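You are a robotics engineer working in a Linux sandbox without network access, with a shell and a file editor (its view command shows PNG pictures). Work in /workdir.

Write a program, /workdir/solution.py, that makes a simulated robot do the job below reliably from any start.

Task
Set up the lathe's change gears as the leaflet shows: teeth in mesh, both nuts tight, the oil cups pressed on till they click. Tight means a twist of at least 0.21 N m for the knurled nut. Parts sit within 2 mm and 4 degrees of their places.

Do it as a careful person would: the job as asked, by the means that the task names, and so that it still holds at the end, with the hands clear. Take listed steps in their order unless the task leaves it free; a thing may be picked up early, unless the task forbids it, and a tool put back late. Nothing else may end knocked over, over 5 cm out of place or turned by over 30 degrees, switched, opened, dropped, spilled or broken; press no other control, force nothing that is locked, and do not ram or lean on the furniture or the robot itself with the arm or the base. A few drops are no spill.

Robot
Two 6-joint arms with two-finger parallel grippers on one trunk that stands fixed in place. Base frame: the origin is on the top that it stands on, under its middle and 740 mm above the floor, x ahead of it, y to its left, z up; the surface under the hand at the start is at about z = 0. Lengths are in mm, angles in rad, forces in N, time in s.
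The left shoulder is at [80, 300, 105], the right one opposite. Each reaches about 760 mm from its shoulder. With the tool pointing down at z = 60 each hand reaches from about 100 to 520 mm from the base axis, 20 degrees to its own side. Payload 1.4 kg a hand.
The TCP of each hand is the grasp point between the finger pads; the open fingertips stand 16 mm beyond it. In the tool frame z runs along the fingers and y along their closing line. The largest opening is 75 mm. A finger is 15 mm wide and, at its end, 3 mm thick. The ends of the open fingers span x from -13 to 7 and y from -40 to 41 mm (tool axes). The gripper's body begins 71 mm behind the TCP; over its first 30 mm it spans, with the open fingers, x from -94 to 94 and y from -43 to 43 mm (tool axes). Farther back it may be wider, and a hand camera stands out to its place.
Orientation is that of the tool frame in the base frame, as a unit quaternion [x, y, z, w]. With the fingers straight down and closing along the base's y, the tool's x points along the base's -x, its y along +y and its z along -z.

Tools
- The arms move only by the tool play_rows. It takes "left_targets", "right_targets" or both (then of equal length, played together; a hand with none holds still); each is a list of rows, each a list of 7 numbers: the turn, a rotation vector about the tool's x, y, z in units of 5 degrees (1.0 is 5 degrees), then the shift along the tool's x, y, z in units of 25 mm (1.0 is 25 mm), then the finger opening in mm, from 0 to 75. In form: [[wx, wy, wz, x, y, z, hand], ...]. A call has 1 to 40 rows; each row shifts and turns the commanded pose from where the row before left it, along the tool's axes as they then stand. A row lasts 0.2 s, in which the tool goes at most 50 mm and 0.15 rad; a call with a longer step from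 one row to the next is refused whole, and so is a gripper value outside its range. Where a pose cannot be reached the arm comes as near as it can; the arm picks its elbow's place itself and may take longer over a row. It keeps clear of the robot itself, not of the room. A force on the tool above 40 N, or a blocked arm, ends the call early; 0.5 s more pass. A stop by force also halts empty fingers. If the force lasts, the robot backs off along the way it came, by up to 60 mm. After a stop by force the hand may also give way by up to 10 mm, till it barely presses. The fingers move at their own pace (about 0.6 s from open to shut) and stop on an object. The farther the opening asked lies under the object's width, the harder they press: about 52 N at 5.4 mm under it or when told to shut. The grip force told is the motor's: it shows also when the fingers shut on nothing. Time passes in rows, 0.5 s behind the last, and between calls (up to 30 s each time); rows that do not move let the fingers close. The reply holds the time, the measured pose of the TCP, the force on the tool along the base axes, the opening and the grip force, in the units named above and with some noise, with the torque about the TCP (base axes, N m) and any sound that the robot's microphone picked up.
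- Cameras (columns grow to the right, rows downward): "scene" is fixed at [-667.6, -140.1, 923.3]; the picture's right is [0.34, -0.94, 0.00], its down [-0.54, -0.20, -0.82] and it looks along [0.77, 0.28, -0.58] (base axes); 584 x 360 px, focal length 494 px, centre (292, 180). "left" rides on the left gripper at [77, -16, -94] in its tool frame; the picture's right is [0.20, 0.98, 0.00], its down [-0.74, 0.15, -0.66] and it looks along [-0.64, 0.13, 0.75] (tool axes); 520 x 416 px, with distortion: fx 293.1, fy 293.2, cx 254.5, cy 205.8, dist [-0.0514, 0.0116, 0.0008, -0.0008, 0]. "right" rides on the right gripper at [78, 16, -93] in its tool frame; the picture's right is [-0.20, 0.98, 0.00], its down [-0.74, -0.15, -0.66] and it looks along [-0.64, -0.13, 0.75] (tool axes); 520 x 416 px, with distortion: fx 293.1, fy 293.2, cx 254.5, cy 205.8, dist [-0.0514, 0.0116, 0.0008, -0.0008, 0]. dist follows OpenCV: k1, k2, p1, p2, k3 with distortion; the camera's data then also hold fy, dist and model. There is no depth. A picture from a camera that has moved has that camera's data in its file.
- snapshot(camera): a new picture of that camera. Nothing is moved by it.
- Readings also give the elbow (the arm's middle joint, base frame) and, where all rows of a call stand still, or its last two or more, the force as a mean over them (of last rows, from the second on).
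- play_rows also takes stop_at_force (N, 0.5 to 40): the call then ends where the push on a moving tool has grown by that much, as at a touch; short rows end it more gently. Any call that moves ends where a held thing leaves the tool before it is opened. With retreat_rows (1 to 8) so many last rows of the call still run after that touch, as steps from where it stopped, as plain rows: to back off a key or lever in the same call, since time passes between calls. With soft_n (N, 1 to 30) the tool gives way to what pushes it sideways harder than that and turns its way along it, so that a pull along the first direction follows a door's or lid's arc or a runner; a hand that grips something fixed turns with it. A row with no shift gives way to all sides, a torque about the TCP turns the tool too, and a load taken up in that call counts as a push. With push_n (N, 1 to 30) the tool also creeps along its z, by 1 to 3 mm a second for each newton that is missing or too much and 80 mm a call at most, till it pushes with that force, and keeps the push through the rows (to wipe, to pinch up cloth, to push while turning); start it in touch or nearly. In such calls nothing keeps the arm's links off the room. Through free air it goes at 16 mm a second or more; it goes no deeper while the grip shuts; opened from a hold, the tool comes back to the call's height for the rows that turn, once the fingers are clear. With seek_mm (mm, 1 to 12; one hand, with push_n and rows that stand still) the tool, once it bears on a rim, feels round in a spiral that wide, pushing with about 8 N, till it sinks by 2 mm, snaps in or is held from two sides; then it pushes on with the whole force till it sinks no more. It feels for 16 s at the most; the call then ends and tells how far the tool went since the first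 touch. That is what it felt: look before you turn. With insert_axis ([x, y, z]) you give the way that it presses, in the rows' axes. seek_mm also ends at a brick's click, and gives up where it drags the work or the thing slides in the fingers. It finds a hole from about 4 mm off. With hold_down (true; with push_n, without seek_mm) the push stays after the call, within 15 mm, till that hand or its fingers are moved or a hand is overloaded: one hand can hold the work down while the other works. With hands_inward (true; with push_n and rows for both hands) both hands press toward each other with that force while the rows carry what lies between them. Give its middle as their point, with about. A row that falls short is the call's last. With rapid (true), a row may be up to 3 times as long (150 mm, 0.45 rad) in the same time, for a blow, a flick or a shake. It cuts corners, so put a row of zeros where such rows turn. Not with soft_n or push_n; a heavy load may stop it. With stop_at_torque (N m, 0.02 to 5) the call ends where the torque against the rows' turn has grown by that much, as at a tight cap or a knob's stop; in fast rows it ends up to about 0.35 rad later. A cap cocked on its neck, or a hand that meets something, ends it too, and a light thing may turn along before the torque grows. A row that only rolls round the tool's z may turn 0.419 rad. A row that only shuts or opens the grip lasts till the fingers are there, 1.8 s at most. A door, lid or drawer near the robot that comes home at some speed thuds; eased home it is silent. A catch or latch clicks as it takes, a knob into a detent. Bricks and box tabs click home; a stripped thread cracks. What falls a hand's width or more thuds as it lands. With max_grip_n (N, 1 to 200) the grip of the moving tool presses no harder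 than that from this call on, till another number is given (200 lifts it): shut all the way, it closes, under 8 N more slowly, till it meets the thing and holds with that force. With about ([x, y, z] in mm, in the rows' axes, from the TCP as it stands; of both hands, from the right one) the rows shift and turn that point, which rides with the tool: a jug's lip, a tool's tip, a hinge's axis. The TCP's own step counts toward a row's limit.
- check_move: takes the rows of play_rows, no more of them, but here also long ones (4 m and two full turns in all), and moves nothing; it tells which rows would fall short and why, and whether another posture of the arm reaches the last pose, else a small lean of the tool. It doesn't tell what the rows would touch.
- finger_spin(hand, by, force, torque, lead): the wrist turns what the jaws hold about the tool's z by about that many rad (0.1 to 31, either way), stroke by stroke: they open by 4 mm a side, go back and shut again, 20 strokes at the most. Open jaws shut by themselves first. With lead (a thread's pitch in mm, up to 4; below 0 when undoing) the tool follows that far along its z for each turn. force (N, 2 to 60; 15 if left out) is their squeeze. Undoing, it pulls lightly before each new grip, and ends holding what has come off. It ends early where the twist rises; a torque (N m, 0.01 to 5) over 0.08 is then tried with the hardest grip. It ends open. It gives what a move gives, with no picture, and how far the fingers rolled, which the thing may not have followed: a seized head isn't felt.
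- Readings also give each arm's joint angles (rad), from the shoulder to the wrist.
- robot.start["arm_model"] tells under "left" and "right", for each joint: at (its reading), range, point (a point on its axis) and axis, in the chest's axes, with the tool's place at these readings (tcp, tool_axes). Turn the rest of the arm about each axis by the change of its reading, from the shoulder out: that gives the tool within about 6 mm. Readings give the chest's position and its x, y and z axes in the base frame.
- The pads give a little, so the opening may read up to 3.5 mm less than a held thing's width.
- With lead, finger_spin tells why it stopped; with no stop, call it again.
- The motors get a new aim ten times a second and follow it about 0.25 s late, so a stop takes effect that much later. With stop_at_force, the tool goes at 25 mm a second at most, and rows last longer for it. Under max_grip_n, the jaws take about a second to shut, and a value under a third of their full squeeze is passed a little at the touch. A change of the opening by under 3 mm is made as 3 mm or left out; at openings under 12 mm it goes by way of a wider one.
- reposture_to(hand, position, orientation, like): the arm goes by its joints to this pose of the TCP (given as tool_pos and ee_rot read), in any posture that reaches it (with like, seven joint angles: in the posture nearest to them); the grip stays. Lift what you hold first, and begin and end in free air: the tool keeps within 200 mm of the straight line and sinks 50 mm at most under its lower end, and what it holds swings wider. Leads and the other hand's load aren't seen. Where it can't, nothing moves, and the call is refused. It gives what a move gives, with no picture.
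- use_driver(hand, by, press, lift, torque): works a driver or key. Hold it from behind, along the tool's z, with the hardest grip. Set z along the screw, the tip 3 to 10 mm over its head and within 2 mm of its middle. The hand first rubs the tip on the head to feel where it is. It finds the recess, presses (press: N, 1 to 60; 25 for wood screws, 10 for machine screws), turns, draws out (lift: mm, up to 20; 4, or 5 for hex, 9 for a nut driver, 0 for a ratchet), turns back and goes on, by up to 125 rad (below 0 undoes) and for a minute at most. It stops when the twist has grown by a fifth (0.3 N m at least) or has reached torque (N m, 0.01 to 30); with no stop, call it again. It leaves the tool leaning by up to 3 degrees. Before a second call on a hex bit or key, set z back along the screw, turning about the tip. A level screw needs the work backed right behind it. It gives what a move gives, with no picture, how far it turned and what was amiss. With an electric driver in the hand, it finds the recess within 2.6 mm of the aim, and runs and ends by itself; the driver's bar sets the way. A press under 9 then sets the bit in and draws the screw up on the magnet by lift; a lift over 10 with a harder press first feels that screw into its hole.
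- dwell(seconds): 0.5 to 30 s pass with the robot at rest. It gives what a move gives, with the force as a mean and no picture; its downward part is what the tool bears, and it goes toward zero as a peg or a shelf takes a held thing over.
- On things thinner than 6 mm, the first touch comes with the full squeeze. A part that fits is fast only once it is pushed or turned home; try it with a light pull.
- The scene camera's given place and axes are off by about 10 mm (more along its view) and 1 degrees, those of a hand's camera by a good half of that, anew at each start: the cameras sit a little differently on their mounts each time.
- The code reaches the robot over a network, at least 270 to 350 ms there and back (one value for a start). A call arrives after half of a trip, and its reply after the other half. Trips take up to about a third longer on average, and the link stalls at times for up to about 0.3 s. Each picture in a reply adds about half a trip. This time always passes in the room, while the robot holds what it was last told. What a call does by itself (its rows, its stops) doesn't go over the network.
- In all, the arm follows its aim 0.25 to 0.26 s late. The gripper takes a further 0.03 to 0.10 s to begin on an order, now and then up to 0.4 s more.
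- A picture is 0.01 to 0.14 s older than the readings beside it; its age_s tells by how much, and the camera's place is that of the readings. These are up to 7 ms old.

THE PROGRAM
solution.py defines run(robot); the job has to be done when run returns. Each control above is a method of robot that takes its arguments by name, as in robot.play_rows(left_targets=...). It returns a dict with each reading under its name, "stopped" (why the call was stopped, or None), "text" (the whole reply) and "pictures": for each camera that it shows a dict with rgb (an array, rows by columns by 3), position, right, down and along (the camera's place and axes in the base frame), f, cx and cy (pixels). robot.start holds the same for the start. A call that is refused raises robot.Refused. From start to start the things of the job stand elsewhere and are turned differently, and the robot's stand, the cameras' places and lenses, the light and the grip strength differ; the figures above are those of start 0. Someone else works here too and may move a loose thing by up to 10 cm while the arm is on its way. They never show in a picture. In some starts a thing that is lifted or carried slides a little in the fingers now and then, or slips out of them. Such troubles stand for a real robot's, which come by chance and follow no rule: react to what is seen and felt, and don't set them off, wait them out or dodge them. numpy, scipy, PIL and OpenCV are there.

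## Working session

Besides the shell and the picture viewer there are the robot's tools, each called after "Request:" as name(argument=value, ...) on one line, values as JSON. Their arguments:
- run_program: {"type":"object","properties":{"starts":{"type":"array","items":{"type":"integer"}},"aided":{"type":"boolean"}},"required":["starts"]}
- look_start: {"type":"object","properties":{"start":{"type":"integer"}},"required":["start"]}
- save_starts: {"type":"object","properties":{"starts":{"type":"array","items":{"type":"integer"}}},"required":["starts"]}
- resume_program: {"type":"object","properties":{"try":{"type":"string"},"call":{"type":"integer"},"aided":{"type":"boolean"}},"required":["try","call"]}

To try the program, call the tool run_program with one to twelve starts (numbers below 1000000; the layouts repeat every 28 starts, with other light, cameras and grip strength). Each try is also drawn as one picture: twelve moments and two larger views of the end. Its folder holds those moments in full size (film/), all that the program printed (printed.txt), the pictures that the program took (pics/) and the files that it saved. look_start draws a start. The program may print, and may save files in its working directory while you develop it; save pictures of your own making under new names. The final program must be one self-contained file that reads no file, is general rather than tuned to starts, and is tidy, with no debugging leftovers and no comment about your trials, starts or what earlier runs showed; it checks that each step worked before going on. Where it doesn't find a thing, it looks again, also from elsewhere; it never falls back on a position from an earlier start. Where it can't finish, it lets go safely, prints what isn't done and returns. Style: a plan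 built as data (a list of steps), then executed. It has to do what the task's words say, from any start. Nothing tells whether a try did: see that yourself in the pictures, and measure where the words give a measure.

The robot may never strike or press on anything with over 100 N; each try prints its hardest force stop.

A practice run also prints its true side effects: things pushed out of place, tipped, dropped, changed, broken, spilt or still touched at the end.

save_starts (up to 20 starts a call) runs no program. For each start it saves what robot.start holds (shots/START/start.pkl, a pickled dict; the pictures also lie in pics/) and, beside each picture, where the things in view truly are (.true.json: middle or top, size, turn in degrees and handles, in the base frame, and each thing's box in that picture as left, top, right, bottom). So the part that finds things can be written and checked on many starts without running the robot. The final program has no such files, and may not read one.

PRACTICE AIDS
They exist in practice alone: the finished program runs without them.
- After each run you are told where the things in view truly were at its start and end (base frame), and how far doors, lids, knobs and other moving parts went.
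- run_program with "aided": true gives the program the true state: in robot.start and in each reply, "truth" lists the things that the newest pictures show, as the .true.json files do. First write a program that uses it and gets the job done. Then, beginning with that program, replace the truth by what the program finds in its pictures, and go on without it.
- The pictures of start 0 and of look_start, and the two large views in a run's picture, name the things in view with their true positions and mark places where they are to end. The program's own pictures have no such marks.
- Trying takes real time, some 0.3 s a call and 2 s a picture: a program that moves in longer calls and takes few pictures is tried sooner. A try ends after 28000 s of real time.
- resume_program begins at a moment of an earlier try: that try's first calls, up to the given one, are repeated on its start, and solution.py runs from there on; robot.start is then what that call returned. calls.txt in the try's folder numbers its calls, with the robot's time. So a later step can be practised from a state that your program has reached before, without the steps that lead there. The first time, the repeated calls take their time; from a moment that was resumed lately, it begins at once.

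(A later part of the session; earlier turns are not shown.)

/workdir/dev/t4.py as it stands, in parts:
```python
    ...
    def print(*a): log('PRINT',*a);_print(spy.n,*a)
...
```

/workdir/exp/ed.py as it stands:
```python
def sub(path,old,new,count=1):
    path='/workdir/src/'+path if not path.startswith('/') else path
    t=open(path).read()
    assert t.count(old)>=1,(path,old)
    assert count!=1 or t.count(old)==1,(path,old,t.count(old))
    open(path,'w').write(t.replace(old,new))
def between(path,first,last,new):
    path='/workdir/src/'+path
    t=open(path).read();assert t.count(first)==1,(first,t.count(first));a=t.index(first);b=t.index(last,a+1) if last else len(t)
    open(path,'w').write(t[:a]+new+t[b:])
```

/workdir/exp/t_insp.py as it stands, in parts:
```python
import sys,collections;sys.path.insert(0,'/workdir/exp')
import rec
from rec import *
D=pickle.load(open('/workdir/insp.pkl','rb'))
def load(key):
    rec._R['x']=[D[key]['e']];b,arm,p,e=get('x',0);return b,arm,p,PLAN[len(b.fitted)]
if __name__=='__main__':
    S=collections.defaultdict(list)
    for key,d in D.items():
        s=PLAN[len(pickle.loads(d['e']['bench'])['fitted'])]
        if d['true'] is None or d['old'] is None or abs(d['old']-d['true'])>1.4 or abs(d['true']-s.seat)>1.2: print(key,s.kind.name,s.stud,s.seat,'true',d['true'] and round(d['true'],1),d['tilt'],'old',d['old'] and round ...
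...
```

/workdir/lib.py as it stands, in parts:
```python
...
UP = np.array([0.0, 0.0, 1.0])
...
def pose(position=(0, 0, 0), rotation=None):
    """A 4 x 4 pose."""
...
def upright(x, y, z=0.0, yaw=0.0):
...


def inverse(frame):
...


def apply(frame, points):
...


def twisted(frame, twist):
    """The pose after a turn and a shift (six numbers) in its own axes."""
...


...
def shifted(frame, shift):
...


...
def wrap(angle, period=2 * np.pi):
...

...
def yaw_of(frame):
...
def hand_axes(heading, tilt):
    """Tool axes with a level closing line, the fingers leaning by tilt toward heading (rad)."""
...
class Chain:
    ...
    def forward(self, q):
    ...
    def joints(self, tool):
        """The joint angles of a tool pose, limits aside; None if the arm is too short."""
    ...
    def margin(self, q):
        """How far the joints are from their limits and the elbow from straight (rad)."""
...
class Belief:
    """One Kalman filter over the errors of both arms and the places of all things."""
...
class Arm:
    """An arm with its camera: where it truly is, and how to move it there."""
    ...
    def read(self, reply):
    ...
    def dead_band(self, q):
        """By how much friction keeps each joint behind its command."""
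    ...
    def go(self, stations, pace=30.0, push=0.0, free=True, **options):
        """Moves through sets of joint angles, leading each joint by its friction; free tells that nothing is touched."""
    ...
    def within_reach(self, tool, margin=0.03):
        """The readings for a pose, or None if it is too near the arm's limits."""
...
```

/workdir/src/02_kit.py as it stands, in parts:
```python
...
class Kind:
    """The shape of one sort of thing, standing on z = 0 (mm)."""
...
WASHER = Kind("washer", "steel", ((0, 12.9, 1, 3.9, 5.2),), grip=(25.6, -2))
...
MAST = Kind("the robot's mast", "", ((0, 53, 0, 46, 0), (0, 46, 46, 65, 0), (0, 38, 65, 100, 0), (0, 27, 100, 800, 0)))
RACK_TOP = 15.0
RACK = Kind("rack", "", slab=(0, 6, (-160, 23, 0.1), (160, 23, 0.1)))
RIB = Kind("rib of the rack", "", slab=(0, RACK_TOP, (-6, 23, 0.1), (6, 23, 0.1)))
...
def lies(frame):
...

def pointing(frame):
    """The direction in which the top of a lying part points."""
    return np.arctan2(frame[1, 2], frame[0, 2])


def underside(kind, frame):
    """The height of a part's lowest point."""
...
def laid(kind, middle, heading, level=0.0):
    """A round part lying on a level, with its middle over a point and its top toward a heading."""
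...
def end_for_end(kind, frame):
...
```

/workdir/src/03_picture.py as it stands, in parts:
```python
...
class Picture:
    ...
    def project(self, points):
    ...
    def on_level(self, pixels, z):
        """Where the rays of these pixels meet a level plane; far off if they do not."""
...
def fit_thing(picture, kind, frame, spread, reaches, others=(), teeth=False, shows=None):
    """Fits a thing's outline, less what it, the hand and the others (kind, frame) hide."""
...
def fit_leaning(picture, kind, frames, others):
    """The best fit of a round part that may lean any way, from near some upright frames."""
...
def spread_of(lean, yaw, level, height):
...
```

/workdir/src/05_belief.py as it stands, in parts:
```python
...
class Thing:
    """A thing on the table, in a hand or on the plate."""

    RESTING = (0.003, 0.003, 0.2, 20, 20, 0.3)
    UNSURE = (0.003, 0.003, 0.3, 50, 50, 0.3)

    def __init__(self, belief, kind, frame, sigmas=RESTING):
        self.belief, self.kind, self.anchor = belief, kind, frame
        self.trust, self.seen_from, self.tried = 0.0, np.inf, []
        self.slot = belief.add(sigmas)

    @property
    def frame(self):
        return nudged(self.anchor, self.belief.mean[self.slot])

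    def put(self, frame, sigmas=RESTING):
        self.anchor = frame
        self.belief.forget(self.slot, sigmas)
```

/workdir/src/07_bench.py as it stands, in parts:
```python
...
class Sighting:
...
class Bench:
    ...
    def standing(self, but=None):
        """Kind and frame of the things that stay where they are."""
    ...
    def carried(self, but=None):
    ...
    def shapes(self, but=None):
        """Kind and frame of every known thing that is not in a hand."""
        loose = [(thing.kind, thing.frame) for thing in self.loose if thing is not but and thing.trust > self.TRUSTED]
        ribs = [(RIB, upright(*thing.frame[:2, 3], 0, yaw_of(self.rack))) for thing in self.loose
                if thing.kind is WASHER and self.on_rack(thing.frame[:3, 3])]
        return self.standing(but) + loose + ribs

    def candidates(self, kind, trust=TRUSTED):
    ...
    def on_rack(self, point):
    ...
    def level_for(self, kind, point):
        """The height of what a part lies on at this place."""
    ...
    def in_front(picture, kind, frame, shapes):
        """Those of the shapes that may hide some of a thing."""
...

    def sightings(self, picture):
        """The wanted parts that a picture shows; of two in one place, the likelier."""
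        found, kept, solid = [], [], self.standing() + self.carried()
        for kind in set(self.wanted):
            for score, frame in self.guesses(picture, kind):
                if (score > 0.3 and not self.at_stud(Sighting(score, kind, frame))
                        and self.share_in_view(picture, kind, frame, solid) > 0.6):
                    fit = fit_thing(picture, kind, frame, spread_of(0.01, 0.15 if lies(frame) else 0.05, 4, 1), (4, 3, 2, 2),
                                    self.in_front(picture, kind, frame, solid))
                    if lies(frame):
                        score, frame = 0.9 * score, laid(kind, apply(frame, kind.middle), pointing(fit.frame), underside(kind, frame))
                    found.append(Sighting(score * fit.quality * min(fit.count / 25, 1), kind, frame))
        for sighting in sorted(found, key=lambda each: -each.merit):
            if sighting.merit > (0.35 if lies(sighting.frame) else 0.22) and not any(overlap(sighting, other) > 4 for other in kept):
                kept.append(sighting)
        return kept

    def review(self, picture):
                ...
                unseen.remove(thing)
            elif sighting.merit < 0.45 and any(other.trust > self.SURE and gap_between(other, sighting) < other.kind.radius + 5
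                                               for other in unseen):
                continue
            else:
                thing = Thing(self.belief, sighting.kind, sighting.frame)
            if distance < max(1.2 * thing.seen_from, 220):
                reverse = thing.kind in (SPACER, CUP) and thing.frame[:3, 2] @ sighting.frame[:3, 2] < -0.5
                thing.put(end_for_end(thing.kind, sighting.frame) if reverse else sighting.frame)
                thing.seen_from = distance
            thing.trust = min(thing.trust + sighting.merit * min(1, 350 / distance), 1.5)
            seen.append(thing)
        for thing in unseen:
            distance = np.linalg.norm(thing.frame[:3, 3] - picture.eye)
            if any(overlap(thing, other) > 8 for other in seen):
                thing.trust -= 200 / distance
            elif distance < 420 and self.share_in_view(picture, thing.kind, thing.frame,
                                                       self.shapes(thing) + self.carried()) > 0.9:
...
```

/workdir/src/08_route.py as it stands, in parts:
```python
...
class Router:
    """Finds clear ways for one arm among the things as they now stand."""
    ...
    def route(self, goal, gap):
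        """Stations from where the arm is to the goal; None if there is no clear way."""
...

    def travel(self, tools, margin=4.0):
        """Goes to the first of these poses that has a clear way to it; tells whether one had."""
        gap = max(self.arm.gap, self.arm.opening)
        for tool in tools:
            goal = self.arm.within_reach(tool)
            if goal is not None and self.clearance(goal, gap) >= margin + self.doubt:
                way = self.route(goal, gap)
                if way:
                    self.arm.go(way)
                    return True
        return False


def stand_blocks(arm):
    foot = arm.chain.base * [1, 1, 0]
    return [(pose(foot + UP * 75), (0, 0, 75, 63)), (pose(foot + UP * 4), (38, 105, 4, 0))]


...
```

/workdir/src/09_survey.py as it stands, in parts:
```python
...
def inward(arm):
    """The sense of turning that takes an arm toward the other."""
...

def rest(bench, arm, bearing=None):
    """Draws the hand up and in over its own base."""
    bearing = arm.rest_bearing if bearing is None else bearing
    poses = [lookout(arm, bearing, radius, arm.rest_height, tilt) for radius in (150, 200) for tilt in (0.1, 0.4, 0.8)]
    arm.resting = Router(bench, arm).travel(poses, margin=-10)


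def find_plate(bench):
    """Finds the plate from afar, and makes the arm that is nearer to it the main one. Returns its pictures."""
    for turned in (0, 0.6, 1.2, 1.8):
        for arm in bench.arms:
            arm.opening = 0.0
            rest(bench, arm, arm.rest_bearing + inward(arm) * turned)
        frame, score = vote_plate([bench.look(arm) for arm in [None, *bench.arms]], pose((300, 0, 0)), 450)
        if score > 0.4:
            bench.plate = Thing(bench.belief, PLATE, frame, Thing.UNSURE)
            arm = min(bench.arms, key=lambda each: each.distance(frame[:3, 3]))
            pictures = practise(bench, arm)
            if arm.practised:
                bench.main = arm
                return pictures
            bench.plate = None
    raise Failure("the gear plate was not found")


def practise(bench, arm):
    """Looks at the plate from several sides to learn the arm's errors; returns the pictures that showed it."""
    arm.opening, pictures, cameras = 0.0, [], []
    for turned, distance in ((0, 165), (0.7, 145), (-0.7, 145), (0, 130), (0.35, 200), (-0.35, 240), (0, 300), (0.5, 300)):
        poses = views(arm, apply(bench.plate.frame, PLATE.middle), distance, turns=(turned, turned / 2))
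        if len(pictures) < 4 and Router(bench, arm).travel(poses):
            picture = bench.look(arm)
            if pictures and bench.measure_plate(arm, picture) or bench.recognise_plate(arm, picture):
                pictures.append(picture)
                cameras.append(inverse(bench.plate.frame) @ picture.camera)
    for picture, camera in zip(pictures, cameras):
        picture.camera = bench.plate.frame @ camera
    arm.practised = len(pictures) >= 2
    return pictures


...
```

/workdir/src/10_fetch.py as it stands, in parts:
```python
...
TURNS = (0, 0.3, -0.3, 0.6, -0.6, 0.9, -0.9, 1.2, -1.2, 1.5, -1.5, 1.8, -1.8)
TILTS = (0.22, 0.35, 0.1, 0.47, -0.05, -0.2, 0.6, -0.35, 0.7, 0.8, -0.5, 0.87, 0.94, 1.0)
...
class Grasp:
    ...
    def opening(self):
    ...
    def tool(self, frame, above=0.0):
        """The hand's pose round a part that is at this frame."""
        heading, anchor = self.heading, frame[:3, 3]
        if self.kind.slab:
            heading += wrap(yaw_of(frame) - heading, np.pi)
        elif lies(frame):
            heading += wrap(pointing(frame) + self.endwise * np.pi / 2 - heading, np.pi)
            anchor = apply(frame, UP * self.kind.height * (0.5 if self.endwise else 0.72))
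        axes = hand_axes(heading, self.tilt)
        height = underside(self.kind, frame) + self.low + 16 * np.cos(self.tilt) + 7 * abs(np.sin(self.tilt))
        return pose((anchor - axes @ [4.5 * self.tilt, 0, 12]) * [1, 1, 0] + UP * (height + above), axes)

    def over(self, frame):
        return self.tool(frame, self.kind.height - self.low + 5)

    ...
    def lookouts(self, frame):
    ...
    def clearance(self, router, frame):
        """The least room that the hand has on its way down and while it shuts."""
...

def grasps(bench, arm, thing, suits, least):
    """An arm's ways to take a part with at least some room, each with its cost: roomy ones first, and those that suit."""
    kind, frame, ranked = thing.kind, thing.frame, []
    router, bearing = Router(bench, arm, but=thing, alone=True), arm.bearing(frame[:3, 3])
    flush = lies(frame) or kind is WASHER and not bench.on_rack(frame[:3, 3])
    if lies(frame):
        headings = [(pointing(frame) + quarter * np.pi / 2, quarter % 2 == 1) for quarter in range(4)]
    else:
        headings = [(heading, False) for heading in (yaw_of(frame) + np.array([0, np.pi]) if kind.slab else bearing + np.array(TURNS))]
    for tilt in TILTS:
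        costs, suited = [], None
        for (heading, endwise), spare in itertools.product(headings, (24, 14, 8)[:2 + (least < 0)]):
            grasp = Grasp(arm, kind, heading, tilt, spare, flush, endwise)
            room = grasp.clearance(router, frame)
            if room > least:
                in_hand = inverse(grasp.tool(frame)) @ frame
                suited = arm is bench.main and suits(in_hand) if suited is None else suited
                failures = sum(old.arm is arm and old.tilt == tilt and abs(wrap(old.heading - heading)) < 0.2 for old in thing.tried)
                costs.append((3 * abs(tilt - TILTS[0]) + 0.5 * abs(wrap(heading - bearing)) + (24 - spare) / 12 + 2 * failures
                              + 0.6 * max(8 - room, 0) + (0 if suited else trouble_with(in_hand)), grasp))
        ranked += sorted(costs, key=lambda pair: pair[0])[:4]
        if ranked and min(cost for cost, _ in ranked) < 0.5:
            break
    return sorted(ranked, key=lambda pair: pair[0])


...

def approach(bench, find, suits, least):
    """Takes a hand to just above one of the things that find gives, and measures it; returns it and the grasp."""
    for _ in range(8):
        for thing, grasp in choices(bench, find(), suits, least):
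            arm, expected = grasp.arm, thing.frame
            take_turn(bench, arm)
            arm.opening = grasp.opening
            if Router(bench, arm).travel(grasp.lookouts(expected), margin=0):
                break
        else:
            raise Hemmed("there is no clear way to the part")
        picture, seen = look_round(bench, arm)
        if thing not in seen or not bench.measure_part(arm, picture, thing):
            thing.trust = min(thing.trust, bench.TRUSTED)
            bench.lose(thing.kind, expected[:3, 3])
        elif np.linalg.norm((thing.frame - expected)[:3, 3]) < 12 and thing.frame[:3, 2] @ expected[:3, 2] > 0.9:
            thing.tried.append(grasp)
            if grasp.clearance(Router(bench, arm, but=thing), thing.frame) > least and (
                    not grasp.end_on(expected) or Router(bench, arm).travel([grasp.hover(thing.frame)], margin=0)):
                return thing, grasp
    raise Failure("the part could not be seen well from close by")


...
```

```bash
cd /workdir && cat dev/common.py dev/drop.py exp/fake.py exp/t_plan.py lg.sh
```

```text
import pickle,time
np.set_printoptions(suppress=True,precision=1,linewidth=200)
NAMES={'gear plate':PLATE,'flanged bushing':BUSHING,'small steel gear':STEEL,'large iron gear':IRON,'small brass gear':BRASS,'large fiber gear':FIBER,'spacer':SPACER,'tie bar':BAR,'thick washer':WASHER,'knurled nut':NUT,'oil cup':CUP}
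def overlay(pic,items,sc=2,teeth=True,crop=None,text=''):
    im=cv2.resize(pic.rgb[:,:,::-1],None,fx=sc,fy=sc,interpolation=cv2.INTER_CUBIC)
    for kind,fr in items:
        P,D=outline(kind,apply(inverse(fr),pic.eye),teeth);P=apply(fr,P);ok=pic.shows(P)&~hides(kind,fr,P,pic.eye,-.1)
        for k2,f2 in items:
            if f2 is not fr: ok&=~hides(k2,f2,P,pic.eye,.3)
        for u in pic.project(P[ok]): cv2.circle(im,tuple(np.round((u+.5)*sc-.5).astype(int).tolist()),1,(0,255,0),-1)
    if crop is not None:
        u=np.clip(np.round(pic.project(crop[0])[0]*sc).astype(int),crop[1],np.array(im.shape[1::-1])-crop[1]);im=im[u[1]-crop[1]:u[1]+crop[1],u[0]-crop[1]:u[0]+crop[1]]
    im=np.ascontiguousarray(im[::-1,::-1]);cv2.putText(im,text,(4,16),0,.5,(0,255,255),1);return im
def sheet(ims,path,cols):
    ims=list(ims)+[ims[0]*0]*(-len(ims)%cols);cv2.imwrite(path,np.vstack([np.hstack(ims[k:k+cols]) for k in range(0,len(ims),cols)]))
CAP=200
class Spy:
    def __init__(s,robot,n=0): s.r=robot;s.n=n;s.last=n+CAP;s.start=robot.start;s.Refused=robot.Refused;s.log=[]
    def __getattr__(s,name):
        def f(**k):
            if s.n>=s.last: raise SystemExit('call cap')
            s.n+=1;r=getattr(s.r,name)(**k)
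            s.log.append((name,k,{a:({c:{x:y for x,y in p.items() if x!='rgb'} for c,p in b.items()} if a=='pictures' else b) for a,b in r.items()}));return r
        return f
def dump(o):
    def conv(x,seen):
        if id(x) in seen: return seen[id(x)]
        if isinstance(x,Spy): return ('@robot',)
        if isinstance(x,Kind): return ('@kind',x.name if x.name!='x' else 'oil cup')
        if type(x).__name__ in globals() and hasattr(x,'__dict__') and not isinstance(x,(Picture,Rotation)):
            d={'@class':type(x).__name__};seen[id(x)]=d;d.update({k:conv(v,seen) for k,v in x.__dict__.items()});return d
        if isinstance(x,Picture): return None
        if isinstance(x,set): return {conv(v,seen) for v in x}
        if isinstance(x,list): return [conv(v,seen) for v in x]
        if isinstance(x,tuple): return tuple(conv(v,seen) for v in x)
        if isinstance(x,dict): return {k:conv(v,seen) for k,v in x.items() if k not in('pictures','arm_model')}
        return x
    return conv(o,{})
def undump(o,robot):
    KN={v.name:v for v in globals().values() if isinstance(v,Kind)}
    def conv(x,seen):
        if id(x) in seen: return seen[id(x)]
        if isinstance(x,tuple) and len(x) and isinstance(x[0],str) and x[0]=='@robot': return robot
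        if isinstance(x,tuple) and len(x) and isinstance(x[0],str) and x[0]=='@kind': return KN[x[1]]
        if isinstance(x,dict) and '@class' in x:
            y=object.__new__(globals()[x['@class']]);seen[id(x)]=y;y.__dict__.update({k:conv(v,seen) for k,v in x.items() if k!='@class'});return y
        if isinstance(x,set): return {conv(v,seen) for v in x}
        if isinstance(x,list): return [conv(v,seen) for v in x]
        if isinstance(x,tuple): return tuple(conv(v,seen) for v in x)
        if isinstance(x,dict): return {k:conv(v,seen) for k,v in x.items()}
        return x
    return conv(o,{})
def checkpoint(b,tag):
    pickle.dump(dump(b),open(f'ck_{b.robot.n}.pkl','wb'));print('== checkpoint',tag,b.robot.n)
def restore(robot,run,n):
    return undump(pickle.load(open(f'/workdir/runs/{run}/ck_{n}.pkl','rb')),Spy(robot,n))
def dropping(steps):
    def mode(spy):
        rng=np.random.default_rng(int(abs(spy.start['left_tool_pos'][0])*10));lu=Fitting.line_up;left=set(steps)
        def line_up(f):
            b,arm,k=f.bench,f.arm,len(f.bench.fitted)
            if k not in left: return lu(f)
            left.discard(k);router=Router(b,arm);P=free_places(b,f.kind,25,430);P=[p for p in P if np.linalg.norm(p-b.plate.frame[:3,3])<260]
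            for i in rng.permutation(len(P)):
                if router.travel([shifted(putting(arm,P[i],arm.bearing(P[i]),.22),UP*110)],margin=0): break
            end=nudged(arm.tool,np.r_[direction(rng.uniform(0,6.3))*.4,direction(arm.bearing(P[i])+rng.choice([-1.57,1.57]))*30])
            arm.go([arm.reach(end)]);arm.play([],then_open=60);spy.dwell(seconds=1.5)
            log('FORCED DROP',[(t['centre'],t['tilt']) for t in truth() if NAMES.get(t['name']) is f.kind])
            raise Failure('forced drop')
        Fitting.line_up=line_up
        del PLAN[DEVSTEPS:];_run(spy)
    return mode
def recoveries(kinds):
    def mode(spy):
        rng=np.random.default_rng(int(abs(spy.start['left_tool_pos'][0])*10));b=Bench(spy,[s.kind for s in PLAN]);survey(b);arm=b.main
        cand=Bench.candidates;hidden=[]
        for kind in kinds:
            f=Fitting(b,[s for s in PLAN if s.kind is kind][0]);log('=====',kind.name)
            try:
                Bench.candidates=cand;fetch(b,kind,f.suits)
                router=Router(b,arm);P=free_places(b,kind,15,430);P=[p for p in P if np.linalg.norm(p-b.plate.frame[:3,3])<260]
                for i in rng.permutation(len(P)):
                    if router.travel([shifted(putting(arm,P[i],arm.bearing(P[i]),.22),UP*110)],margin=0): break
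                end=nudged(arm.tool,np.r_[direction(rng.uniform(0,6.3))*.45,direction(arm.bearing(P[i])+rng.choice([-1.57,1.57]))*20])
                if arm.within_reach(end) is not None: arm.go([arm.reach(end)])
                arm.play([],then_open=60);spy.dwell(seconds=1.5)
                print('FORCED DROP',kind.name,P[i][:2],[(np.round(t['centre']).tolist(),t['tilt']) for t in truth() if NAMES.get(t['name']) is kind])
                hidden[:]=[t.frame[:3,3] for t in cand(b,kind)]
                Bench.candidates=lambda s,k:[t for t in cand(s,k) if k is not kind or all(np.linalg.norm(t.frame[:3,3]-h)>25 for h in hidden)]
                f.withdraw()
            except Failure as e: print('fail before',e);f.withdraw();continue
            for attempt in range(3):
                try:
                    if arm.held: set_down(b,arm)
                    fetch(b,kind,f.suits);print('RECOVERED',kind.name,[(np.round(t['centre']).tolist(),t['tilt']) for t in truth() if NAMES.get(t['name']) is kind and t['centre'][2]>kind.height/2+10]);set_down(b,arm);break
                except Failure as e: print('fail',e);b.toppled.add(kind);f.withdraw()
    return mode
import sys;sys.path.insert(0,'/workdir')
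import lib
from lib import *
exec(open('/workdir/dev/common.py').read())
ALL=pickle.load(open('/workdir/allt.pkl','rb'))
def tframe(t): return upright(*t['centre'][:2],15 if t['name'] in('tie bar','thick washer') else 0,np.radians(t['yaw']))
class R: pass
def go(s,st,pace=30,then_open=None,**k):
    s.resting=False
    if len(st): s.q=np.array(st[-1]);s.command=s.q.copy()
    if s.opening or not s.held and s.gap>45: s.gap=s.opening
    if then_open is not None: s.opening=then_open;s.gap=then_open or s.width
Arm.go=go;Arm.play=go
Bench.look=lambda s,a:None;Bench.measure_plate=Bench.measure_held=Bench.measure_part=Bench.recognise_plate=lambda *a:True
Bench.review=lambda s,p:list(s.loose);Bench.height_on_stud=lambda s,p,k,ax,lo,hi:lo+2.5
LOGS=[];BB=[None]
th=lib.take_hold
def take(arm,thing,g):
    B=BB[0]
    if arm is not B.main or g.tilt!=.22 or g.spare!=24 or not stands(thing.frame): LOGS.append(f"{thing.kind.name[:4]}:{'H' if arm is not B.main else ''}{'E' if g.endwise else 'L' if lies(thing.frame) else '' if stands(thing.frame) else 'V'}t{g.tilt}{'s%d'%g.spare if g.spare!=24 else ''}r{arm.distance(thing.frame[:3,3]):.0f}")
    th(arm,thing,g)
lib.take_hold=take
sd=lib.set_down
def setd(b,a):
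    t=a.held;ih=a.in_hand;sd(b,a);tt=np.arctan2(a.tool[2,0],-a.tool[2,2])
    LOGS.append(f"{'STAND' if stands(t.frame) else 'LAY' if lies(t.frame) else 'INV'}({tt:.2f}/{tilt_in(ih):.2f})")
lib.set_down=setd
def way(f):
    f.arm.go([f.arm.reach(f.tool_for(f.seat))],5);f.fast=True
    if f.kind in(NUT,BRASS):
        arc=(len(f.arc(1,f.seat,46,.13))+len(f.arc(-1,f.seat,46,.13)))*.13
        if arc<3.2: LOGS.append(f"{f.kind.name[:4]}arc{arc:.1f}")
def make(n):
    r=R();r.start=pickle.load(open(f'/workdir/shots/{n}/start.pkl','rb'));T=list(ALL[n].values());LOGS.clear()
    BB[0]=b=Bench(r,[s.kind for s in PLAN])
    for t in T:
        if t['name'] in NAMES:
            x=Thing(b.belief,NAMES[t['name']],tframe(t));x.trust=1
            if x.kind is PLATE: b.plate=x
            else: b.loose.append(x)
    bar=[t for t in b.loose if t.kind is BAR][0].frame@pose((0,0,-15))
    if apply(inverse(bar),b.plate.frame[:3,3])[1]>0: bar=bar@upright(0,0,0,np.pi)
    b.rack=bar@pose((52,0,0));b.fixtures+=[(LEAFLET,bar@pose((30,95,0))@LEAFLET_LEAN),(RACK,b.rack)]
    b.main=min(b.arms,key=lambda a:a.distance(b.plate.frame[:3,3]))
    S=b.SPOTS;b.bare[:]=(S[:,0]-np.sign(b.main.chain.base[1])*S[:,1]+330>0).reshape(b.bare.shape)
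    for a in b.arms: a.opening=a.gap=0;rest(b,a);a.practised=True
    return b
import sys;sys.path.insert(0,'/workdir/exp')
from fake import *
for n in [int(a) for a in sys.argv[1:]] or range(28):
    b=make(n);t0=time.time()
    for s in PLAN:
        if not b.candidates(s.kind): b.fitted.append((s.kind,upright(STUDS[s.stud],0,s.seat)));continue
        try: Fitting(b,Step(s.kind,s.stud,s.seat,way)).carry_out()
        except Failure as e: print('FAIL',e);break
    print(n,f'{time.time()-t0:.0f}s r{b.main.distance(b.plate.frame[:3,3]):.0f}',' '.join(LOGS)[:400],flush=True)
#!/bin/bash
# lg.sh run from to [all]
if [ -z "$4" ]; then F='  \. \|travel ->\|  lift\|search\|fit gear plate\|review ->'; else F='XXXX'; fi
awk -v a=$2 -v b=$3 '$1>=a && $1<=b' runs/$1/log.txt | grep -v "$F" | sed -E 's/^ *([0-9]+) +[0-9.]+ +/\1 /; s/ +/ /g; s/\[ /[/g' | cut -c1-${W:-140}
```

```bash
cd /workdir && cat exp/t_insp2.py; grep -n "=====" runs/049_start23/log.txt | head -6
```

```text
from t_insp import *
import time
def scan(b,p,kind,axis,lowest,highest):
    others=b.standing()+b.carried();fits=[]
    for height in np.arange(lowest,highest,2.5):
        frame=axis@upright(0,0,height)
        P=0.8*apply(frame,np.vstack(solids(kind)))+0.2*apply(frame,kind.middle)
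        if p.sample(kind.colour,P).sum()>0.3*p.shows(P).sum():
            for ph in (np.arange(4)/4*2*np.pi/kind.teeth if kind.teeth else (0,)):
                fits.append(fit_thing(p,kind,frame@upright(0,0,0,ph),spread_of(0.01,0.05 if kind.teeth else 0.01,0.3,2),(4,3,2,2),others,True))
    return [((inverse(axis)@f.frame)[2,3],f.quality,f.count) for f in fits]
if __name__=='__main__':
    out={};part=int(sys.argv[1])
    for j,(key,d) in enumerate(D.items()):
        if j%2!=part: continue
        b,arm,p,s=load(key);b.measure_plate(arm,p);f=Fitting(b,s);t0=time.time()
        out[key]=(s,scan(b,p,s.kind,f.axis,s.seat-2.5,f.entry+3),time.time()-t0);out[key]=(s.kind.name,s.seat,d['true'],*out[key][1:])
    pickle.dump(out,open(f'/tmp/scan{part}.pkl','wb'))
121:  38    0.0  ===== bushing A real 91 cpu 15
183:  59    0.0  ===== bushing B real 129 cpu 17
246:  83    0.0  ===== bushing C real 167 cpu 18
509: 177    0.0  ===== steel gear A real 319 cpu 37
695: 245    0.0  ===== iron gear B real 432 cpu 43
762: 269    0.0  ===== spacer C real 495 cpu 44
```

```bash
cd /workdir && W=150 ./lg.sh 049_start23 177 205 a | grep -v "review\|fit gear\|look \|search" | head -70
```

```text
177 height_on_stud -> 17.761431499073943
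177 inspect -> 17.761431499073943 seat 18.5 err [-2. -0.3 -0.2]
177 ===== steel gear A real 319 cpu 37
177 fetch 
177 approach 
178 . 21 l [698.2 329.6 65.1] h0.31 t-0.80 gap 54.0 F[9.8 -0.5 2.2] tz -0.10 
178 travel -> True
179 fit steel gear q 0.68 n 111 [713.2 338.7 0.5] lean 0.2
179 fit steel gear q 0.67 n 111 [713.2 338.6 0.6] lean 0.1
179 measure_part -> True [713.1 338.7 0. ] err [-0.9 0.7 -0.1]
179 approach -> left tilt 0.8 spare 24 
179 take_hold 
180 . 6 l [707.8 333.9 28. ] h0.30 t-0.80 gap 54.0 F[10.6 -0.4 -0.4] tz 0.08 
181 . 2 l [707.3 334.8 27.9] h0.30 t-0.80 gap 54.0 F[0.3 -0.2 -0.6] tz -0.03 
182 . 2 l [711.2 335.5 39.4] h0.30 t-0.82 gap 54.0 F[-4.4 -0.3 -2.5] tz -0.01 
183 . 3 l [702.6 335.8 17.2] h0.30 t-0.77 gap 54.0 F[-1.1 -0.1 4.5] tz -0.07 
184 . 4 l [709.6 337.4 31.3] h0.30 t-0.81 gap 54.0 F[-1.5 -0.8 -3.2] tz -0.02 
185 . 2 l [704.4 335.3 25.2] h0.30 t-0.79 gap 54.0 F[9.9 -0.2 -0.5] tz 0.01 
185 settle -> [-3. -1.3 -5.4]
186 . 0 {'then_open': 0, 'max_grip_n': 200} l [703.8 335.3 26. ] h0.30 t-0.79 gap 48.3 F[9.1 -0.6 -0.9] tz 0.01 
186 take_hold FAILS the fingers missed the steel gear
186 fetch FAILS the fingers missed the steel gear
186 PRINT Trouble with the steel gear: the fingers missed the steel gear.
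186 let_go 
187 . 1 {'then_open': 62.3} l [703.5 336.5 25.1] h0.30 t-0.79 gap 62.4 F[3.1 0.1 -0.7] tz 0.02 
187 lift 
188 . 5 l [706.4 334.3 63.4] h0.30 t-0.80 gap 62.4 F[-11.8 -0.6 -1.1] tz 0.03 
188 fetch 
188 approach 
189 . 7 l [694.1 346. 57.3] h-0.30 t-0.80 gap 54.4 F[-12.2 -1.4 -1.6] tz 0.10 
189 travel -> True
190 fit steel gear q 0.57 n 112 [711.5 339.2 -1.2] lean 0.5
190 fit steel gear q 0.63 n 110 [712.2 339.1 -1.4] lean 0.3
190 measure_part -> True [712.6 339.2 -0. ] err [-0.4 1.2 -0.2]
190 approach -> left tilt 0.8 spare 24 
190 take_hold 
191 . 6 l [703.7 343. 28.9] h-0.30 t-0.80 gap 54.4 F[6.5 1.8 -0.5] tz -0.03 
192 . 2 l [709.8 343.1 37.7] h-0.30 t-0.82 gap 54.4 F[-13.1 -1.1 -1.1] tz 0.02 
193 . 3 l [707.6 339.9 33. ] h-0.31 t-0.80 gap 54.4 F[-2.1 -0.3 1.6] tz 0.02 
194 . 2 l [708.2 340.7 36.3] h-0.30 t-0.81 gap 54.4 F[0.8 -0.2 -1. ] tz 0.00 
195 . 3 l [708.8 340.4 28.9] h-0.31 t-0.81 gap 54.4 F[7.7 0.3 2.9] tz 0.05 
196 . 2 l [708.9 340.9 44.5] h-0.30 t-0.81 gap 54.4 F[0.1 0.3 -1.5] tz 0.00 
196 settle -> [2.2 0.3 13.8]
197 . 6 l [700.6 340.9 17.8] h-0.30 t-0.77 gap 54.2 F[-5.7 -1.6 4.7] tz 0.14 
198 . 0 {'then_open': 0, 'max_grip_n': 200} l [702.8 340.9 18.1] h-0.31 t-0.78 gap 48.9 F[5.6 1.2 3.3] tz 0.02 
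198 take_hold FAILS the fingers missed the steel gear
198 fetch FAILS the fingers missed the steel gear
198 PRINT Trouble with the steel gear: the fingers missed the steel gear.
198 let_go 
199 . 1 {'then_open': 62.9} l [701.6 339. 18.3] h-0.31 t-0.78 gap 63.0 F[-5.9 1.2 1.8] tz 0.08 
199 lift 
200 . 5 l [698.5 336.3 37.8] h-0.31 t-0.75 gap 63.0 F[-10.6 -1.5 -1.1] tz 0.05 
200 fetch 
200 approach 
201 . 18 l [693.1 324.7 52.5] h0.62 t-0.86 gap 54.0 F[10.6 -0.9 1.1] tz -0.01 
201 travel -> True
202 fit steel gear q 0.59 n 112 [713.9 341.3 1.1] lean 0.3
202 fit steel gear q 0.59 n 112 [713.7 341. 1.1] lean 0.1
202 measure_part -> True [713.4 340.9 0. ] err [-1.6 1.9 -0.1]
202 approach -> left tilt 0.87 spare 24 
202 take_hold 
203 . 6 l [708. 337.4 28.7] h0.61 t-0.87 gap 54.0 F[6.3 -0.4 -0.3] tz 0.07 
203 settle -> [-0.2 0.5 -1.4]
204 . 0 {'then_open': 0, 'max_grip_n': 200} l [708.7 336.8 29.4] h0.60 t-0.87 gap 37.0 F[8.7 -0.5 -0.8] tz 0.06 
204 take_hold FAILS the fingers missed the steel gear
204 fetch FAILS the fingers missed the steel gear
204 PRINT Trouble with the steel gear: the fingers missed the steel gear.
204 let_go 
205 . 1 {'then_open': 51.0} l [708.8 334.9 28.9] h0.60 t-0.87 gap 51.0 F[-8.3 0.8 -1. ] tz -0.01 
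205 lift 
```

```bash
cd /workdir && cat exp/lag2.py | head -40; cat > exp/lag3.py <<'EOF'
import sys;sys.path.insert(0,'/workdir')
from lib import *
import pickle
np.set_printoptions(suppress=True,precision=1,linewidth=200)
class R: pass
run,a,b=sys.argv[1],int(sys.argv[2]),int(sys.argv[3])
r=R();r.start=pickle.load(open(f"/workdir/shots/{int(run.split('start')[1])%28}/start.pkl",'rb'))
arm=Arm(r,'left',Belief());C=pickle.load(open(f'/workdir/runs/{run}/calls.pkl','rb'))
cmd=arm.chain.forward(arm.q);q0=arm.q
for n,(name,k,rep) in enumerate(C,1):
    if name=='play_rows' and 'left_targets' in k:
        for row in k['left_targets']: cmd=twisted(cmd,np.r_[np.array(row[:3])*np.radians(5),np.array(row[3:6])*25])
        arm.read(rep);c=arm.chain.joints(cmd)
        if a<=n<=b: print(n,'dq',(arm.q-q0)[1:4]*1000,'lag',None if c is None else (c-arm.q)[1:4]*1000,'D',arm.dead_band(arm.q)[1:4]*1000,'margin %.2f'%arm.chain.margin(arm.q),'cart',(cmd-arm.chain.forward(arm.q))[:3,3])
        q0=arm.q
EOF
python exp/lag3.py 049_start23 170 215
```

```text
import sys,pickle;sys.path.insert(0,'/workdir')
from lib import *
from scipy.optimize import least_squares
np.set_printoptions(suppress=True,precision=1,linewidth=200)
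D=pickle.load(open('/workdir/exp/lag.pkl','rb'))
def prep(s):
    st=pickle.load(open(f'/workdir/shots/{s}/start.pkl','rb'))
    class R: pass
    R.start=st;b=Belief();arms={x:Arm(R,x,b) for x in('left','right')}
    out=[]
    for e in D[s]:
        if e['stopped'] or e['n']>260: break
        if e['side']!='left': continue
        a=arms['left']
        # jacobian for a small rigid offset
        def Jinv(q):
            tool,pts,ax=a.chain.links(q);o=np.array([350,300,100.])
            return np.linalg.inv(np.vstack([ax.T,np.cross(ax,o-pts).T]))
        e=dict(e);e['Ji']=np.array([Jinv(q) for q in e['path']]);e['taus']=np.array([np.r_[0,a.torques(q)[0],0] for q in e['path']])
        e['free']=e['open']>0 or e['gap']<3
        out.append(e)
    return out
def sim(p,e):
    T=p[:6]*[1e-3,1e-3,1e-3,1,1,1];a,b,c,v=p[6:12],np.r_[0,p[12],p[13],0,0,0],np.r_[0,p[14],p[15],p[16],0,0],p[17:23]
    cmd=e['path']+e['Ji']@T;q=e['q0'].copy()
    for u,t in zip(cmd[1:],e['taus'][1:]):
        Dd=(a+b*np.abs(t))*1e-3;off=c*t*1e-3
        q=np.clip(q,u-off-Dd,u-off+Dd)
    return q-v*1e-2*(cmd[-1]-cmd[-2])
if __name__=='__main__':
  for s in D:
    E=[e for e in prep(s) if e['free']]
    f=lambda p:np.r_[np.concatenate([(sim(p,e)-e['q'])*1000 for e in E]),p[:6]*.1]
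    p0=np.r_[np.zeros(6),5,5,10,13,15,14,2.5,2,0,0,0,np.zeros(6)]
    r=least_squares(f,p0,loss='soft_l1',f_scale=2,diff_step=None,x_scale=1.0);p=r.x
    res=f(p)[:-6].reshape(-1,6)
    print(s,len(E),'T',p[:6],'a',p[6:12],'b',p[12:14],'c',p[14:17],'v',p[17:23]);print('   mad',np.median(np.abs(res),0)*1.48,'rms',res.std(0))
    if s==2:
        for e,x in list(zip(E,res))[:60]: print(e['n'],len(e['path'])-1,x,'last',(e['path'][-1]-e['path'][-2])*1000,'moved',np.clip((e['q']-e['q0'])*1000,-99,99))
170 dq [  6.2  57.6 -64.3] lag [  5.5  15.1 -12. ] D [15.2 14.2 10.5] margin 0.54 cart [-1.2  0.6 -5.3]
171 dq [ 11.2  56.5 -65.3] lag [  4.1  12.9 -10.8] D [15.3 14.1 10.5] margin 0.56 cart [ 0.1  2.4 -4.4]
172 dq [ 12.1  51.2 -63.8] lag [  6.6  15.3 -15.2] D [15.3 14.  10.5] margin 0.58 cart [-0.6  1.6 -5.6]
173 dq [-3.1  6.5 -7.2] lag [ 17.9  38.5 -20.7] D [15.3 14.  10.5] margin 0.58 cart [ -5.6   6.1 -14.6]
174 dq [-1.7 -1.8  1.5] lag [-2.2 -0.1 -2.3] D [15.3 14.  10.5] margin 0.58 cart [1.7 1.3 0.7]
175 dq [ -23.4 -176.7  204.4] lag [-25.5  -7.9   3.7] D [15.2 14.3 10.5] margin 0.52 cart [1.3 0.4 9.3]
176 dq [   5.6 -129.8  124.2] lag [ 3.8 -5.5  5.5] D [15.3 14.3 10.5] margin 0.39 cart [1.2 1.6 0.3]
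178 dq [ 965.2 -994.4 -532. ] lag [-39.7  48.3 -44.6] D [29.7 16.  10.5] margin 0.15 cart [ 1.4  3.8 12.1]
180 dq [ 63.2  25.  -90.6] lag [-30.4  14.1 -15.3] D [30.2 16.1 10.5] margin 0.16 cart [ 2.   4.1 15.7]
181 dq [-2.4  5.  -2. ] lag [-29.8  15.5  -6.5] D [30.2 16.1 10.5] margin 0.16 cart [-0.2  6.3 13.7]
182 dq [ -5.5 -21.5   2.4] lag [-25.8   5.1   1. ] D [30.2 16.1 10.5] margin 0.15 cart [-0.1  5.7 14.2]
183 dq [11.5 38.7  0.9] lag [25.   8.9 -9.2] D [30.2 16.  10.5] margin 0.16 cart [ -2.6   4.9 -17.9]
184 dq [  0.2 -37.8   2.1] lag [-41.4   6.8 -14.4] D [30.3 16.1 10.5] margin 0.15 cart [ 3.5  4.7 25.7]
185 dq [-18.8  52.3 -18.4] lag [-28.7  -3.1  -5.8] D [30.1 16.1 10.5] margin 0.17 cart [ 3.5  1.3 20.1]
186 dq [-0.2 -3.8  6.9] lag [-28.4   0.7 -12.7] D [30.1 16.1 10.5] margin 0.17 cart [ 4.1  1.3 19.4]
187 dq [-2.2  7.9 -6. ] lag [  0.6 -22.4   6.8] D [30.1 16.1 10.5] margin 0.17 cart [3.  1.4 7.5]
188 dq [  22.5 -188.8  153. ] lag [ 25.5 -15.5  12.8] D [30.2 16.  10.5] margin 0.11 cart [ -1.4   4.8 -11.9]
189 dq [ -96.2  206.5 -102.4] lag [ 23.4 -17.4  17. ] D [29.5 16.1 10.5] margin 0.18 cart [-1.3  1.2 -9.5]
191 dq [ 75.6 -32.2 -38.5] lag [-14.9 -33.1  16.4] D [30.1 16.1 10.5] margin 0.17 cart [ 4.1 -0.7 20. ]
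192 dq [  9.7 -40.    4.9] lag [ 44.  -58.4  44.7] D [30.2 16.1 10.5] margin 0.15 cart [ -0.6  -2.9 -11.1]
193 dq [ 9.7 -9.8 18.8] lag [33.6 -9.9 27.6] D [30.2 16.1 10.5] margin 0.15 cart [ -6.   -2.2 -21. ]
194 dq [-4.2 -2.2  0.6] lag [-23.    1.7   0.9] D [30.2 16.1 10.5] margin 0.15 cart [ 0.7  2.2 13.6]
195 dq [  3.7  23.4 -27.9] lag [ 2.3 -3.8 19.6] D [30.3 16.1 10.5] margin 0.16 cart [-3.3 -0.7 -2.6]
196 dq [ -4.8 -50.   49.2] lag [-19.1   3.1   7.6] D [30.2 16.1 10.5] margin 0.14 cart [-0.9 -0.1  9.5]
197 dq [  9.   62.4 -21.6] lag [ 12.1  22.3 -15.7] D [30.2 16.  10.5] margin 0.16 cart [ -2.5   0.3 -14.2]
198 dq [  1.1   2.2 -14. ] lag [11.  20.  -1.6] D [30.2 16.  10.5] margin 0.16 cart [ -4.7   0.3 -14.6]
199 dq [-2.5  2.3  4.6] lag [11.9 13.4 -4.2] D [30.2 16.  10.5] margin 0.16 cart [ -3.    2.5 -12.2]
200 dq [  41.1 -172.5  163.1] lag [16.4  2.2  0.5] D [30.3 15.8 10.5] margin 0.10 cart [ -1.7   3.1 -11.1]
201 dq [-64.2 105.6 -47.6] lag [-42.   41.1 -32.5] D [29.9 15.9 10.5] margin 0.14 cart [ 0.6  5.1 14.8]
203 dq [ 94.6 -81.7 -36.4] lag [-42.1  39.  -18.6] D [30.6 15.9 10.5] margin 0.11 cart [-0.6  1.5 13.4]
204 dq [-4.5  8.4 -9.3] lag [-37.6  30.7  -9.3] D [30.6 16.  10.5] margin 0.12 cart [-1.3  2.1 12.7]
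205 dq [ 3.3 -5.6  4.3] lag [-10.9  29.1 -13.4] D [30.6 16.  10.5] margin 0.11 cart [-2.   2.5 -2.6]
206 dq [  64.9 -178.8  135. ] lag [-17.5  57.3 -28.5] D [30.8 15.8 10.5] margin 0.05 cart [-2.4  3.5 -7.2]
207 dq [-155.2  226.4  -63.8] lag [-36.   31.1 -32.9] D [29.8 15.8 10.5] margin 0.13 cart [ 2.4 -1.9 15. ]
209 dq [ 80.4 -35.  -60.4] lag [-20.8 -21.6   8.7] D [30.5 15.9 10.5] margin 0.12 cart [ 3.   0.3 20.1]
210 dq [  58.4 -134.6   61.2] lag [  4.5  24.1 -10.1] D [30.8 15.8 10.5] margin 0.07 cart [-3.   3.2 -9.9]
211 dq [-18.8  75.1 -32. ] lag [-55.2  46.9 -29.9] D [30.7 15.8 10.5] margin 0.10 cart [ 0.7  0.9 21.1]
212 dq [-18.3  32.8 -17.8] lag [-41.1  16.9 -16.8] D [30.6 15.9 10.5] margin 0.11 cart [ 2.5 -0.9 21.7]
213 dq [ -6.3   4.  -13.4] lag [ 29.4 -40.5  23.1] D [30.6 15.9 10.5] margin 0.11 cart [-0.   0.5 -5.7]
214 dq [ 13.  -30.   12.1] lag [ 16.3 -10.5  10.9] D [30.7 15.9 10.5] margin 0.10 cart [-1.8  0.4 -7.5]
215 dq [  47.  -187.4  129.4] lag [  1.9   7.9 -18.5] D [30.8 15.7 10.5] margin 0.04 cart [ 1.7  2.8 -1.1]
```

```bash
cd /workdir
cat > /tmp/e1.py <<'EOF'
import sys;sys.path.insert(0,'/workdir/exp')
from ed import *
# ---- travel with an opening
between('08_route.py','    def travel(self','\n\ndef stand_blocks','''    def travel(self, tools, margin=4.0, opening=None):
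        """Goes to the first of these poses that has a clear way to it, and only there sets the fingers to an opening.

        Tells whether one had.
        """
        arm = self.arm
        gaps = [arm.gap] if opening is None else np.linspace(arm.gap, opening, 4)
        for tool in tools:
            goal = arm.within_reach(tool)
            if goal is not None and all(self.clearance(goal, gap) >= margin + self.doubt for gap in gaps):
                way = self.route(goal, arm.gap)
                if way:
                    arm.go(way, then_open=opening)
                    return True
        return False
''')
sub('09_survey.py','''def rest(bench, arm, bearing=None):''','''def rest(bench, arm, bearing=None, opening=None):''')
sub('09_survey.py','''travel(poses, margin=-10)''','''travel(poses, -10, opening)''')
sub('09_survey.py','''            arm.opening = 0.0
            rest(bench, arm, arm.rest_bearing + inward(arm) * turned)''','''            rest(bench, arm, arm.rest_bearing + inward(arm) * turned, opening=0)''')
sub('09_survey.py','''    arm.opening, pictures, cameras = 0.0, [], []''','''    pictures, cameras = [], []''')
sub('09_survey.py','''if len(pictures) < 4 and Router(bench, arm).travel(poses):''','''if len(pictures) < 4 and Router(bench, arm).travel(poses, opening=0):''')
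sub('09_survey.py','''    arm.opening = 0.0
    if Router(bench, arm).travel(poses):
        look_round''','''    if Router(bench, arm).travel(poses, opening=0):
        look_round''')
sub('10_fetch.py','''            arm.opening = grasp.opening
            if Router(bench, arm).travel(grasp.lookouts(expected), margin=0):''','''            if Router(bench, arm).travel(grasp.lookouts(expected), 0, grasp.opening):''')

# ---- leaning parts
sub('02_kit.py','''def pointing(frame):
    """The direction in which the top of a lying part points."""''','''def leans(frame):
    return 0.7 < frame[2, 2] < 0.99


def pointing(frame):
    """The direction in which the top of a lying or leaning part points."""''')
sub('02_kit.py','''RACK_TOP = 15.0
RACK = Kind("rack", "", slab=(0, 6, (-160''','''RACK_FLOOR, RACK_TOP = 6.0, 15.0
RACK = Kind("rack", "", slab=(0, RACK_FLOOR, (-160''')
sub('05_belief.py','''    UNSURE =''','''    PROPPED = (0.04, 0.04, 0.2, 20, 20, 1.0)
    UNSURE =''')
sub('07_bench.py','''        ribs = [(RIB, upright(*thing.frame[:2, 3], 0, yaw_of(self.rack))) for thing in self.loose
                if thing.kind is WASHER and self.on_rack(thing.frame[:3, 3])]
        return self.standing(but) + loose + ribs
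''','''        ribs = [(RIB, self.rib_under(thing.frame)) for thing in self.loose
                if thing.kind is WASHER and self.on_rack(thing.frame[:3, 3]) and thing.frame[2, 3] > RACK_FLOOR + 2]
        return self.standing(but) + loose + ribs

    def rib_under(self, washer):
        """The rib of the rack that a washer lies on, or leans against."""
        local = inverse(self.rack) @ washer
        behind = (RACK_TOP - local[2, 3]) * local[2, 2] / -local[0, 2] - 6 * np.sign(local[0, 2]) if leans(local) else 0
        return self.rack @ pose((local[0, 3] + np.clip(behind, -19, 19), local[1, 3], 0))
''')
sub('07_bench.py','''    def sightings(self, picture):''','''    def propped(self, picture, kind, frame):
        """The same as homed for a part that may lean on something, or lie lower than thought."""
        def raised(frame, rise):
            middle = apply(frame, kind.middle)
            return shifted(frame, picture.on_level(picture.project(middle), middle[2] + rise)[0] - middle)
        starts = [raised(upright(*frame[:3, 3]), rise) for rise in (4, 0, -4, -8)]
        fit = fit_leaning(picture, kind, starts, self.in_front(picture, kind, frame, self.standing() + self.carried()))
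        frame = fit.frame if leans(fit.frame) else upright(*fit.frame[:3, 3], yaw_of(fit.frame))
        levels = [0.0, self.level_for(kind, frame[:3, 3])] + [RACK_FLOOR] * int(self.on_rack(frame[:3, 3]))
        rise = min((level - underside(kind, frame) for level in levels), key=abs)
        return raised(frame, rise), fit.quality * min(fit.count / 25, 1)

    def sighting(self, picture, kind, score, frame):
        """A guess, weighed by how well the picture has the part's edges there."""
        others = self.in_front(picture, kind, frame, self.standing() + self.carried())
        fit = fit_thing(picture, kind, frame, spread_of(0.01, 0.15 if lies(frame) else 0.05, 4, 1), (4, 3, 2, 2), others)
        quality = fit.quality * min(fit.count / 25, 1)
        if lies(frame):
            score, frame = 0.9 * score, laid(kind, apply(frame, kind.middle), pointing(fit.frame), underside(kind, frame))
        elif quality < 0.7 and kind in self.toppled and not kind.slab and np.linalg.norm(frame[:3, 3] - picture.eye) < 300:
            other, better = self.propped(picture, kind, frame)
            frame, quality = (other, better) if better > max(0.75, quality + 0.15) else (frame, quality)
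        return Sighting(score * quality, kind, frame)

    def sightings(self, picture):''')
between('07_bench.py','                    fit = fit_thing(picture, kind, frame, spread_of(0.01, 0.15 if lies(frame) else 0.05, 4, 1), (4, 3, 2, 2),\n','        for sighting in sorted(found','''                    found.append(self.sighting(picture, kind, score, frame))
''')
sub('07_bench.py','''                thing.put(end_for_end(thing.kind, sighting.frame) if reverse else sighting.frame)
''','''                frame = end_for_end(thing.kind, sighting.frame) if reverse else sighting.frame
                thing.put(frame, Thing.PROPPED if leans(frame) else Thing.RESTING)
''')
between('10_fetch.py','        heading, anchor = self.heading, frame[:3, 3]\n','    def over(self','''        heading, anchor, level = self.heading, frame[:3, 3], underside(self.kind, frame)
        if self.kind.slab:
            heading += wrap(yaw_of(frame) - heading, np.pi)
        elif lies(frame):
            heading += wrap(pointing(frame) + self.endwise * np.pi / 2 - heading, np.pi)
            anchor = apply(frame, UP * self.kind.height * (0.5 if self.endwise else 0.72))
        elif leans(frame):
            anchor, level = apply(frame, UP * (self.low + 4)), frame[2, 3]
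        axes = hand_axes(heading, self.tilt)
        height = level + self.low + 16 * np.cos(self.tilt) + 7 * abs(np.sin(self.tilt))
        return pose((anchor - axes @ [4.5 * self.tilt, 0, 12]) * [1, 1, 0] + UP * (height + above), axes)

''')
sub('10_fetch.py','''        return self.tool(frame, self.kind.height - self.low + 5)''','''        return self.tool(frame, self.kind.height - self.low + 5 + 5 * leans(frame))''')
between('10_fetch.py','def grasps(bench','    for tilt in TILTS:\n        costs','''def lies_low(kind, frame):
    """Whether the fingertips cannot get any lower than a part."""
    return lies(frame) or kind is WASHER and not leans(frame) and abs(frame[2, 3] - RACK_TOP) > 0.8 and frame[2, 3] < 20


def headings_for(bench, arm, kind, frame):
    """The headings from which a part may be taken, each with whether that is by its ends."""
    if lies(frame):
        return [(pointing(frame) + quarter * np.pi / 2, quarter % 2 == 1) for quarter in range(4)]
    if kind.slab or leans(frame):
        along = yaw_of(frame) if kind.slab else pointing(frame)
    elif lies_low(kind, frame) and bench.on_rack(frame[:3, 3]):
        along = yaw_of(bench.rack)
    else:
        return [(arm.bearing(frame[:3, 3]) + turned, False) for turned in TURNS]
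    return [(along + half + aside, False) for half in (0, np.pi) for aside in ((0,) if kind.slab else (0, 0.15, -0.15))]


def grasps(bench, arm, thing, suits, least):
    """An arm's ways to take a part with at least some room, each with its cost: roomy ones first, and those that suit."""
    kind, frame, ranked = thing.kind, thing.frame, []
    router, bearing = Router(bench, arm, but=thing, alone=True), arm.bearing(frame[:3, 3])
    flush, headings = lies_low(kind, frame), headings_for(bench, arm, kind, frame)
''')
sub('10_fetch.py','''def approach(bench''','''def as_expected(frame, expected):
    """Whether a part is near enough to where and how it was thought to be for the same grasp."""
    shift, agreement = (frame - expected)[:3, 3], frame[:3, 2] @ expected[:3, 2]
    return np.linalg.norm(shift) < 12 and abs(shift[2]) < 4 and agreement > (0.9 if lies(frame) else 0.985)


def approach(bench''')
sub('10_fetch.py','''np.linalg.norm((thing.frame - expected)[:3, 3]) < 12 and thing.frame[:3, 2] @ expected[:3, 2] > 0.9:''','''as_expected(thing.frame, expected):''')
EOF
python /tmp/e1.py && grep -n "RACK_TOP\|level_for" src/*.py | cut -c1-150
```

```text
src/02_kit.py:66:RACK_FLOOR, RACK_TOP = 6.0, 15.0
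src/02_kit.py:68:RIB = Kind("rib of the rack", "", slab=(0, RACK_TOP, (-6, 23, 0.1), (6, 23, 0.1)))
src/07_bench.py:71:        behind = (RACK_TOP - local[2, 3]) * local[2, 2] / -local[0, 2] - 6 * np.sign(local[0, 2]) if leans(local) else 0
src/07_bench.py:99:    def level_for(self, kind, point):
src/07_bench.py:103:        return RACK_TOP if kind in (BAR, WASHER) and self.on_rack(point) else 0.0
src/07_bench.py:155:            frame = self.rested(picture, kind, shifted(frame, UP * RACK_TOP))
src/07_bench.py:185:        for level in (PLATE.slab[1], RACK_TOP, 0.0):
src/07_bench.py:187:            if self.level_for(kind, place) == level:
src/07_bench.py:199:        levels = [0.0, self.level_for(kind, frame[:3, 3])] + [RACK_FLOOR] * int(self.on_rack(frame[:3, 3]))
src/10_fetch.py:93:    return lies(frame) or kind is WASHER and not leans(frame) and abs(frame[2, 3] - RACK_TOP) > 0.8 and frame[2, 3] < 20
```

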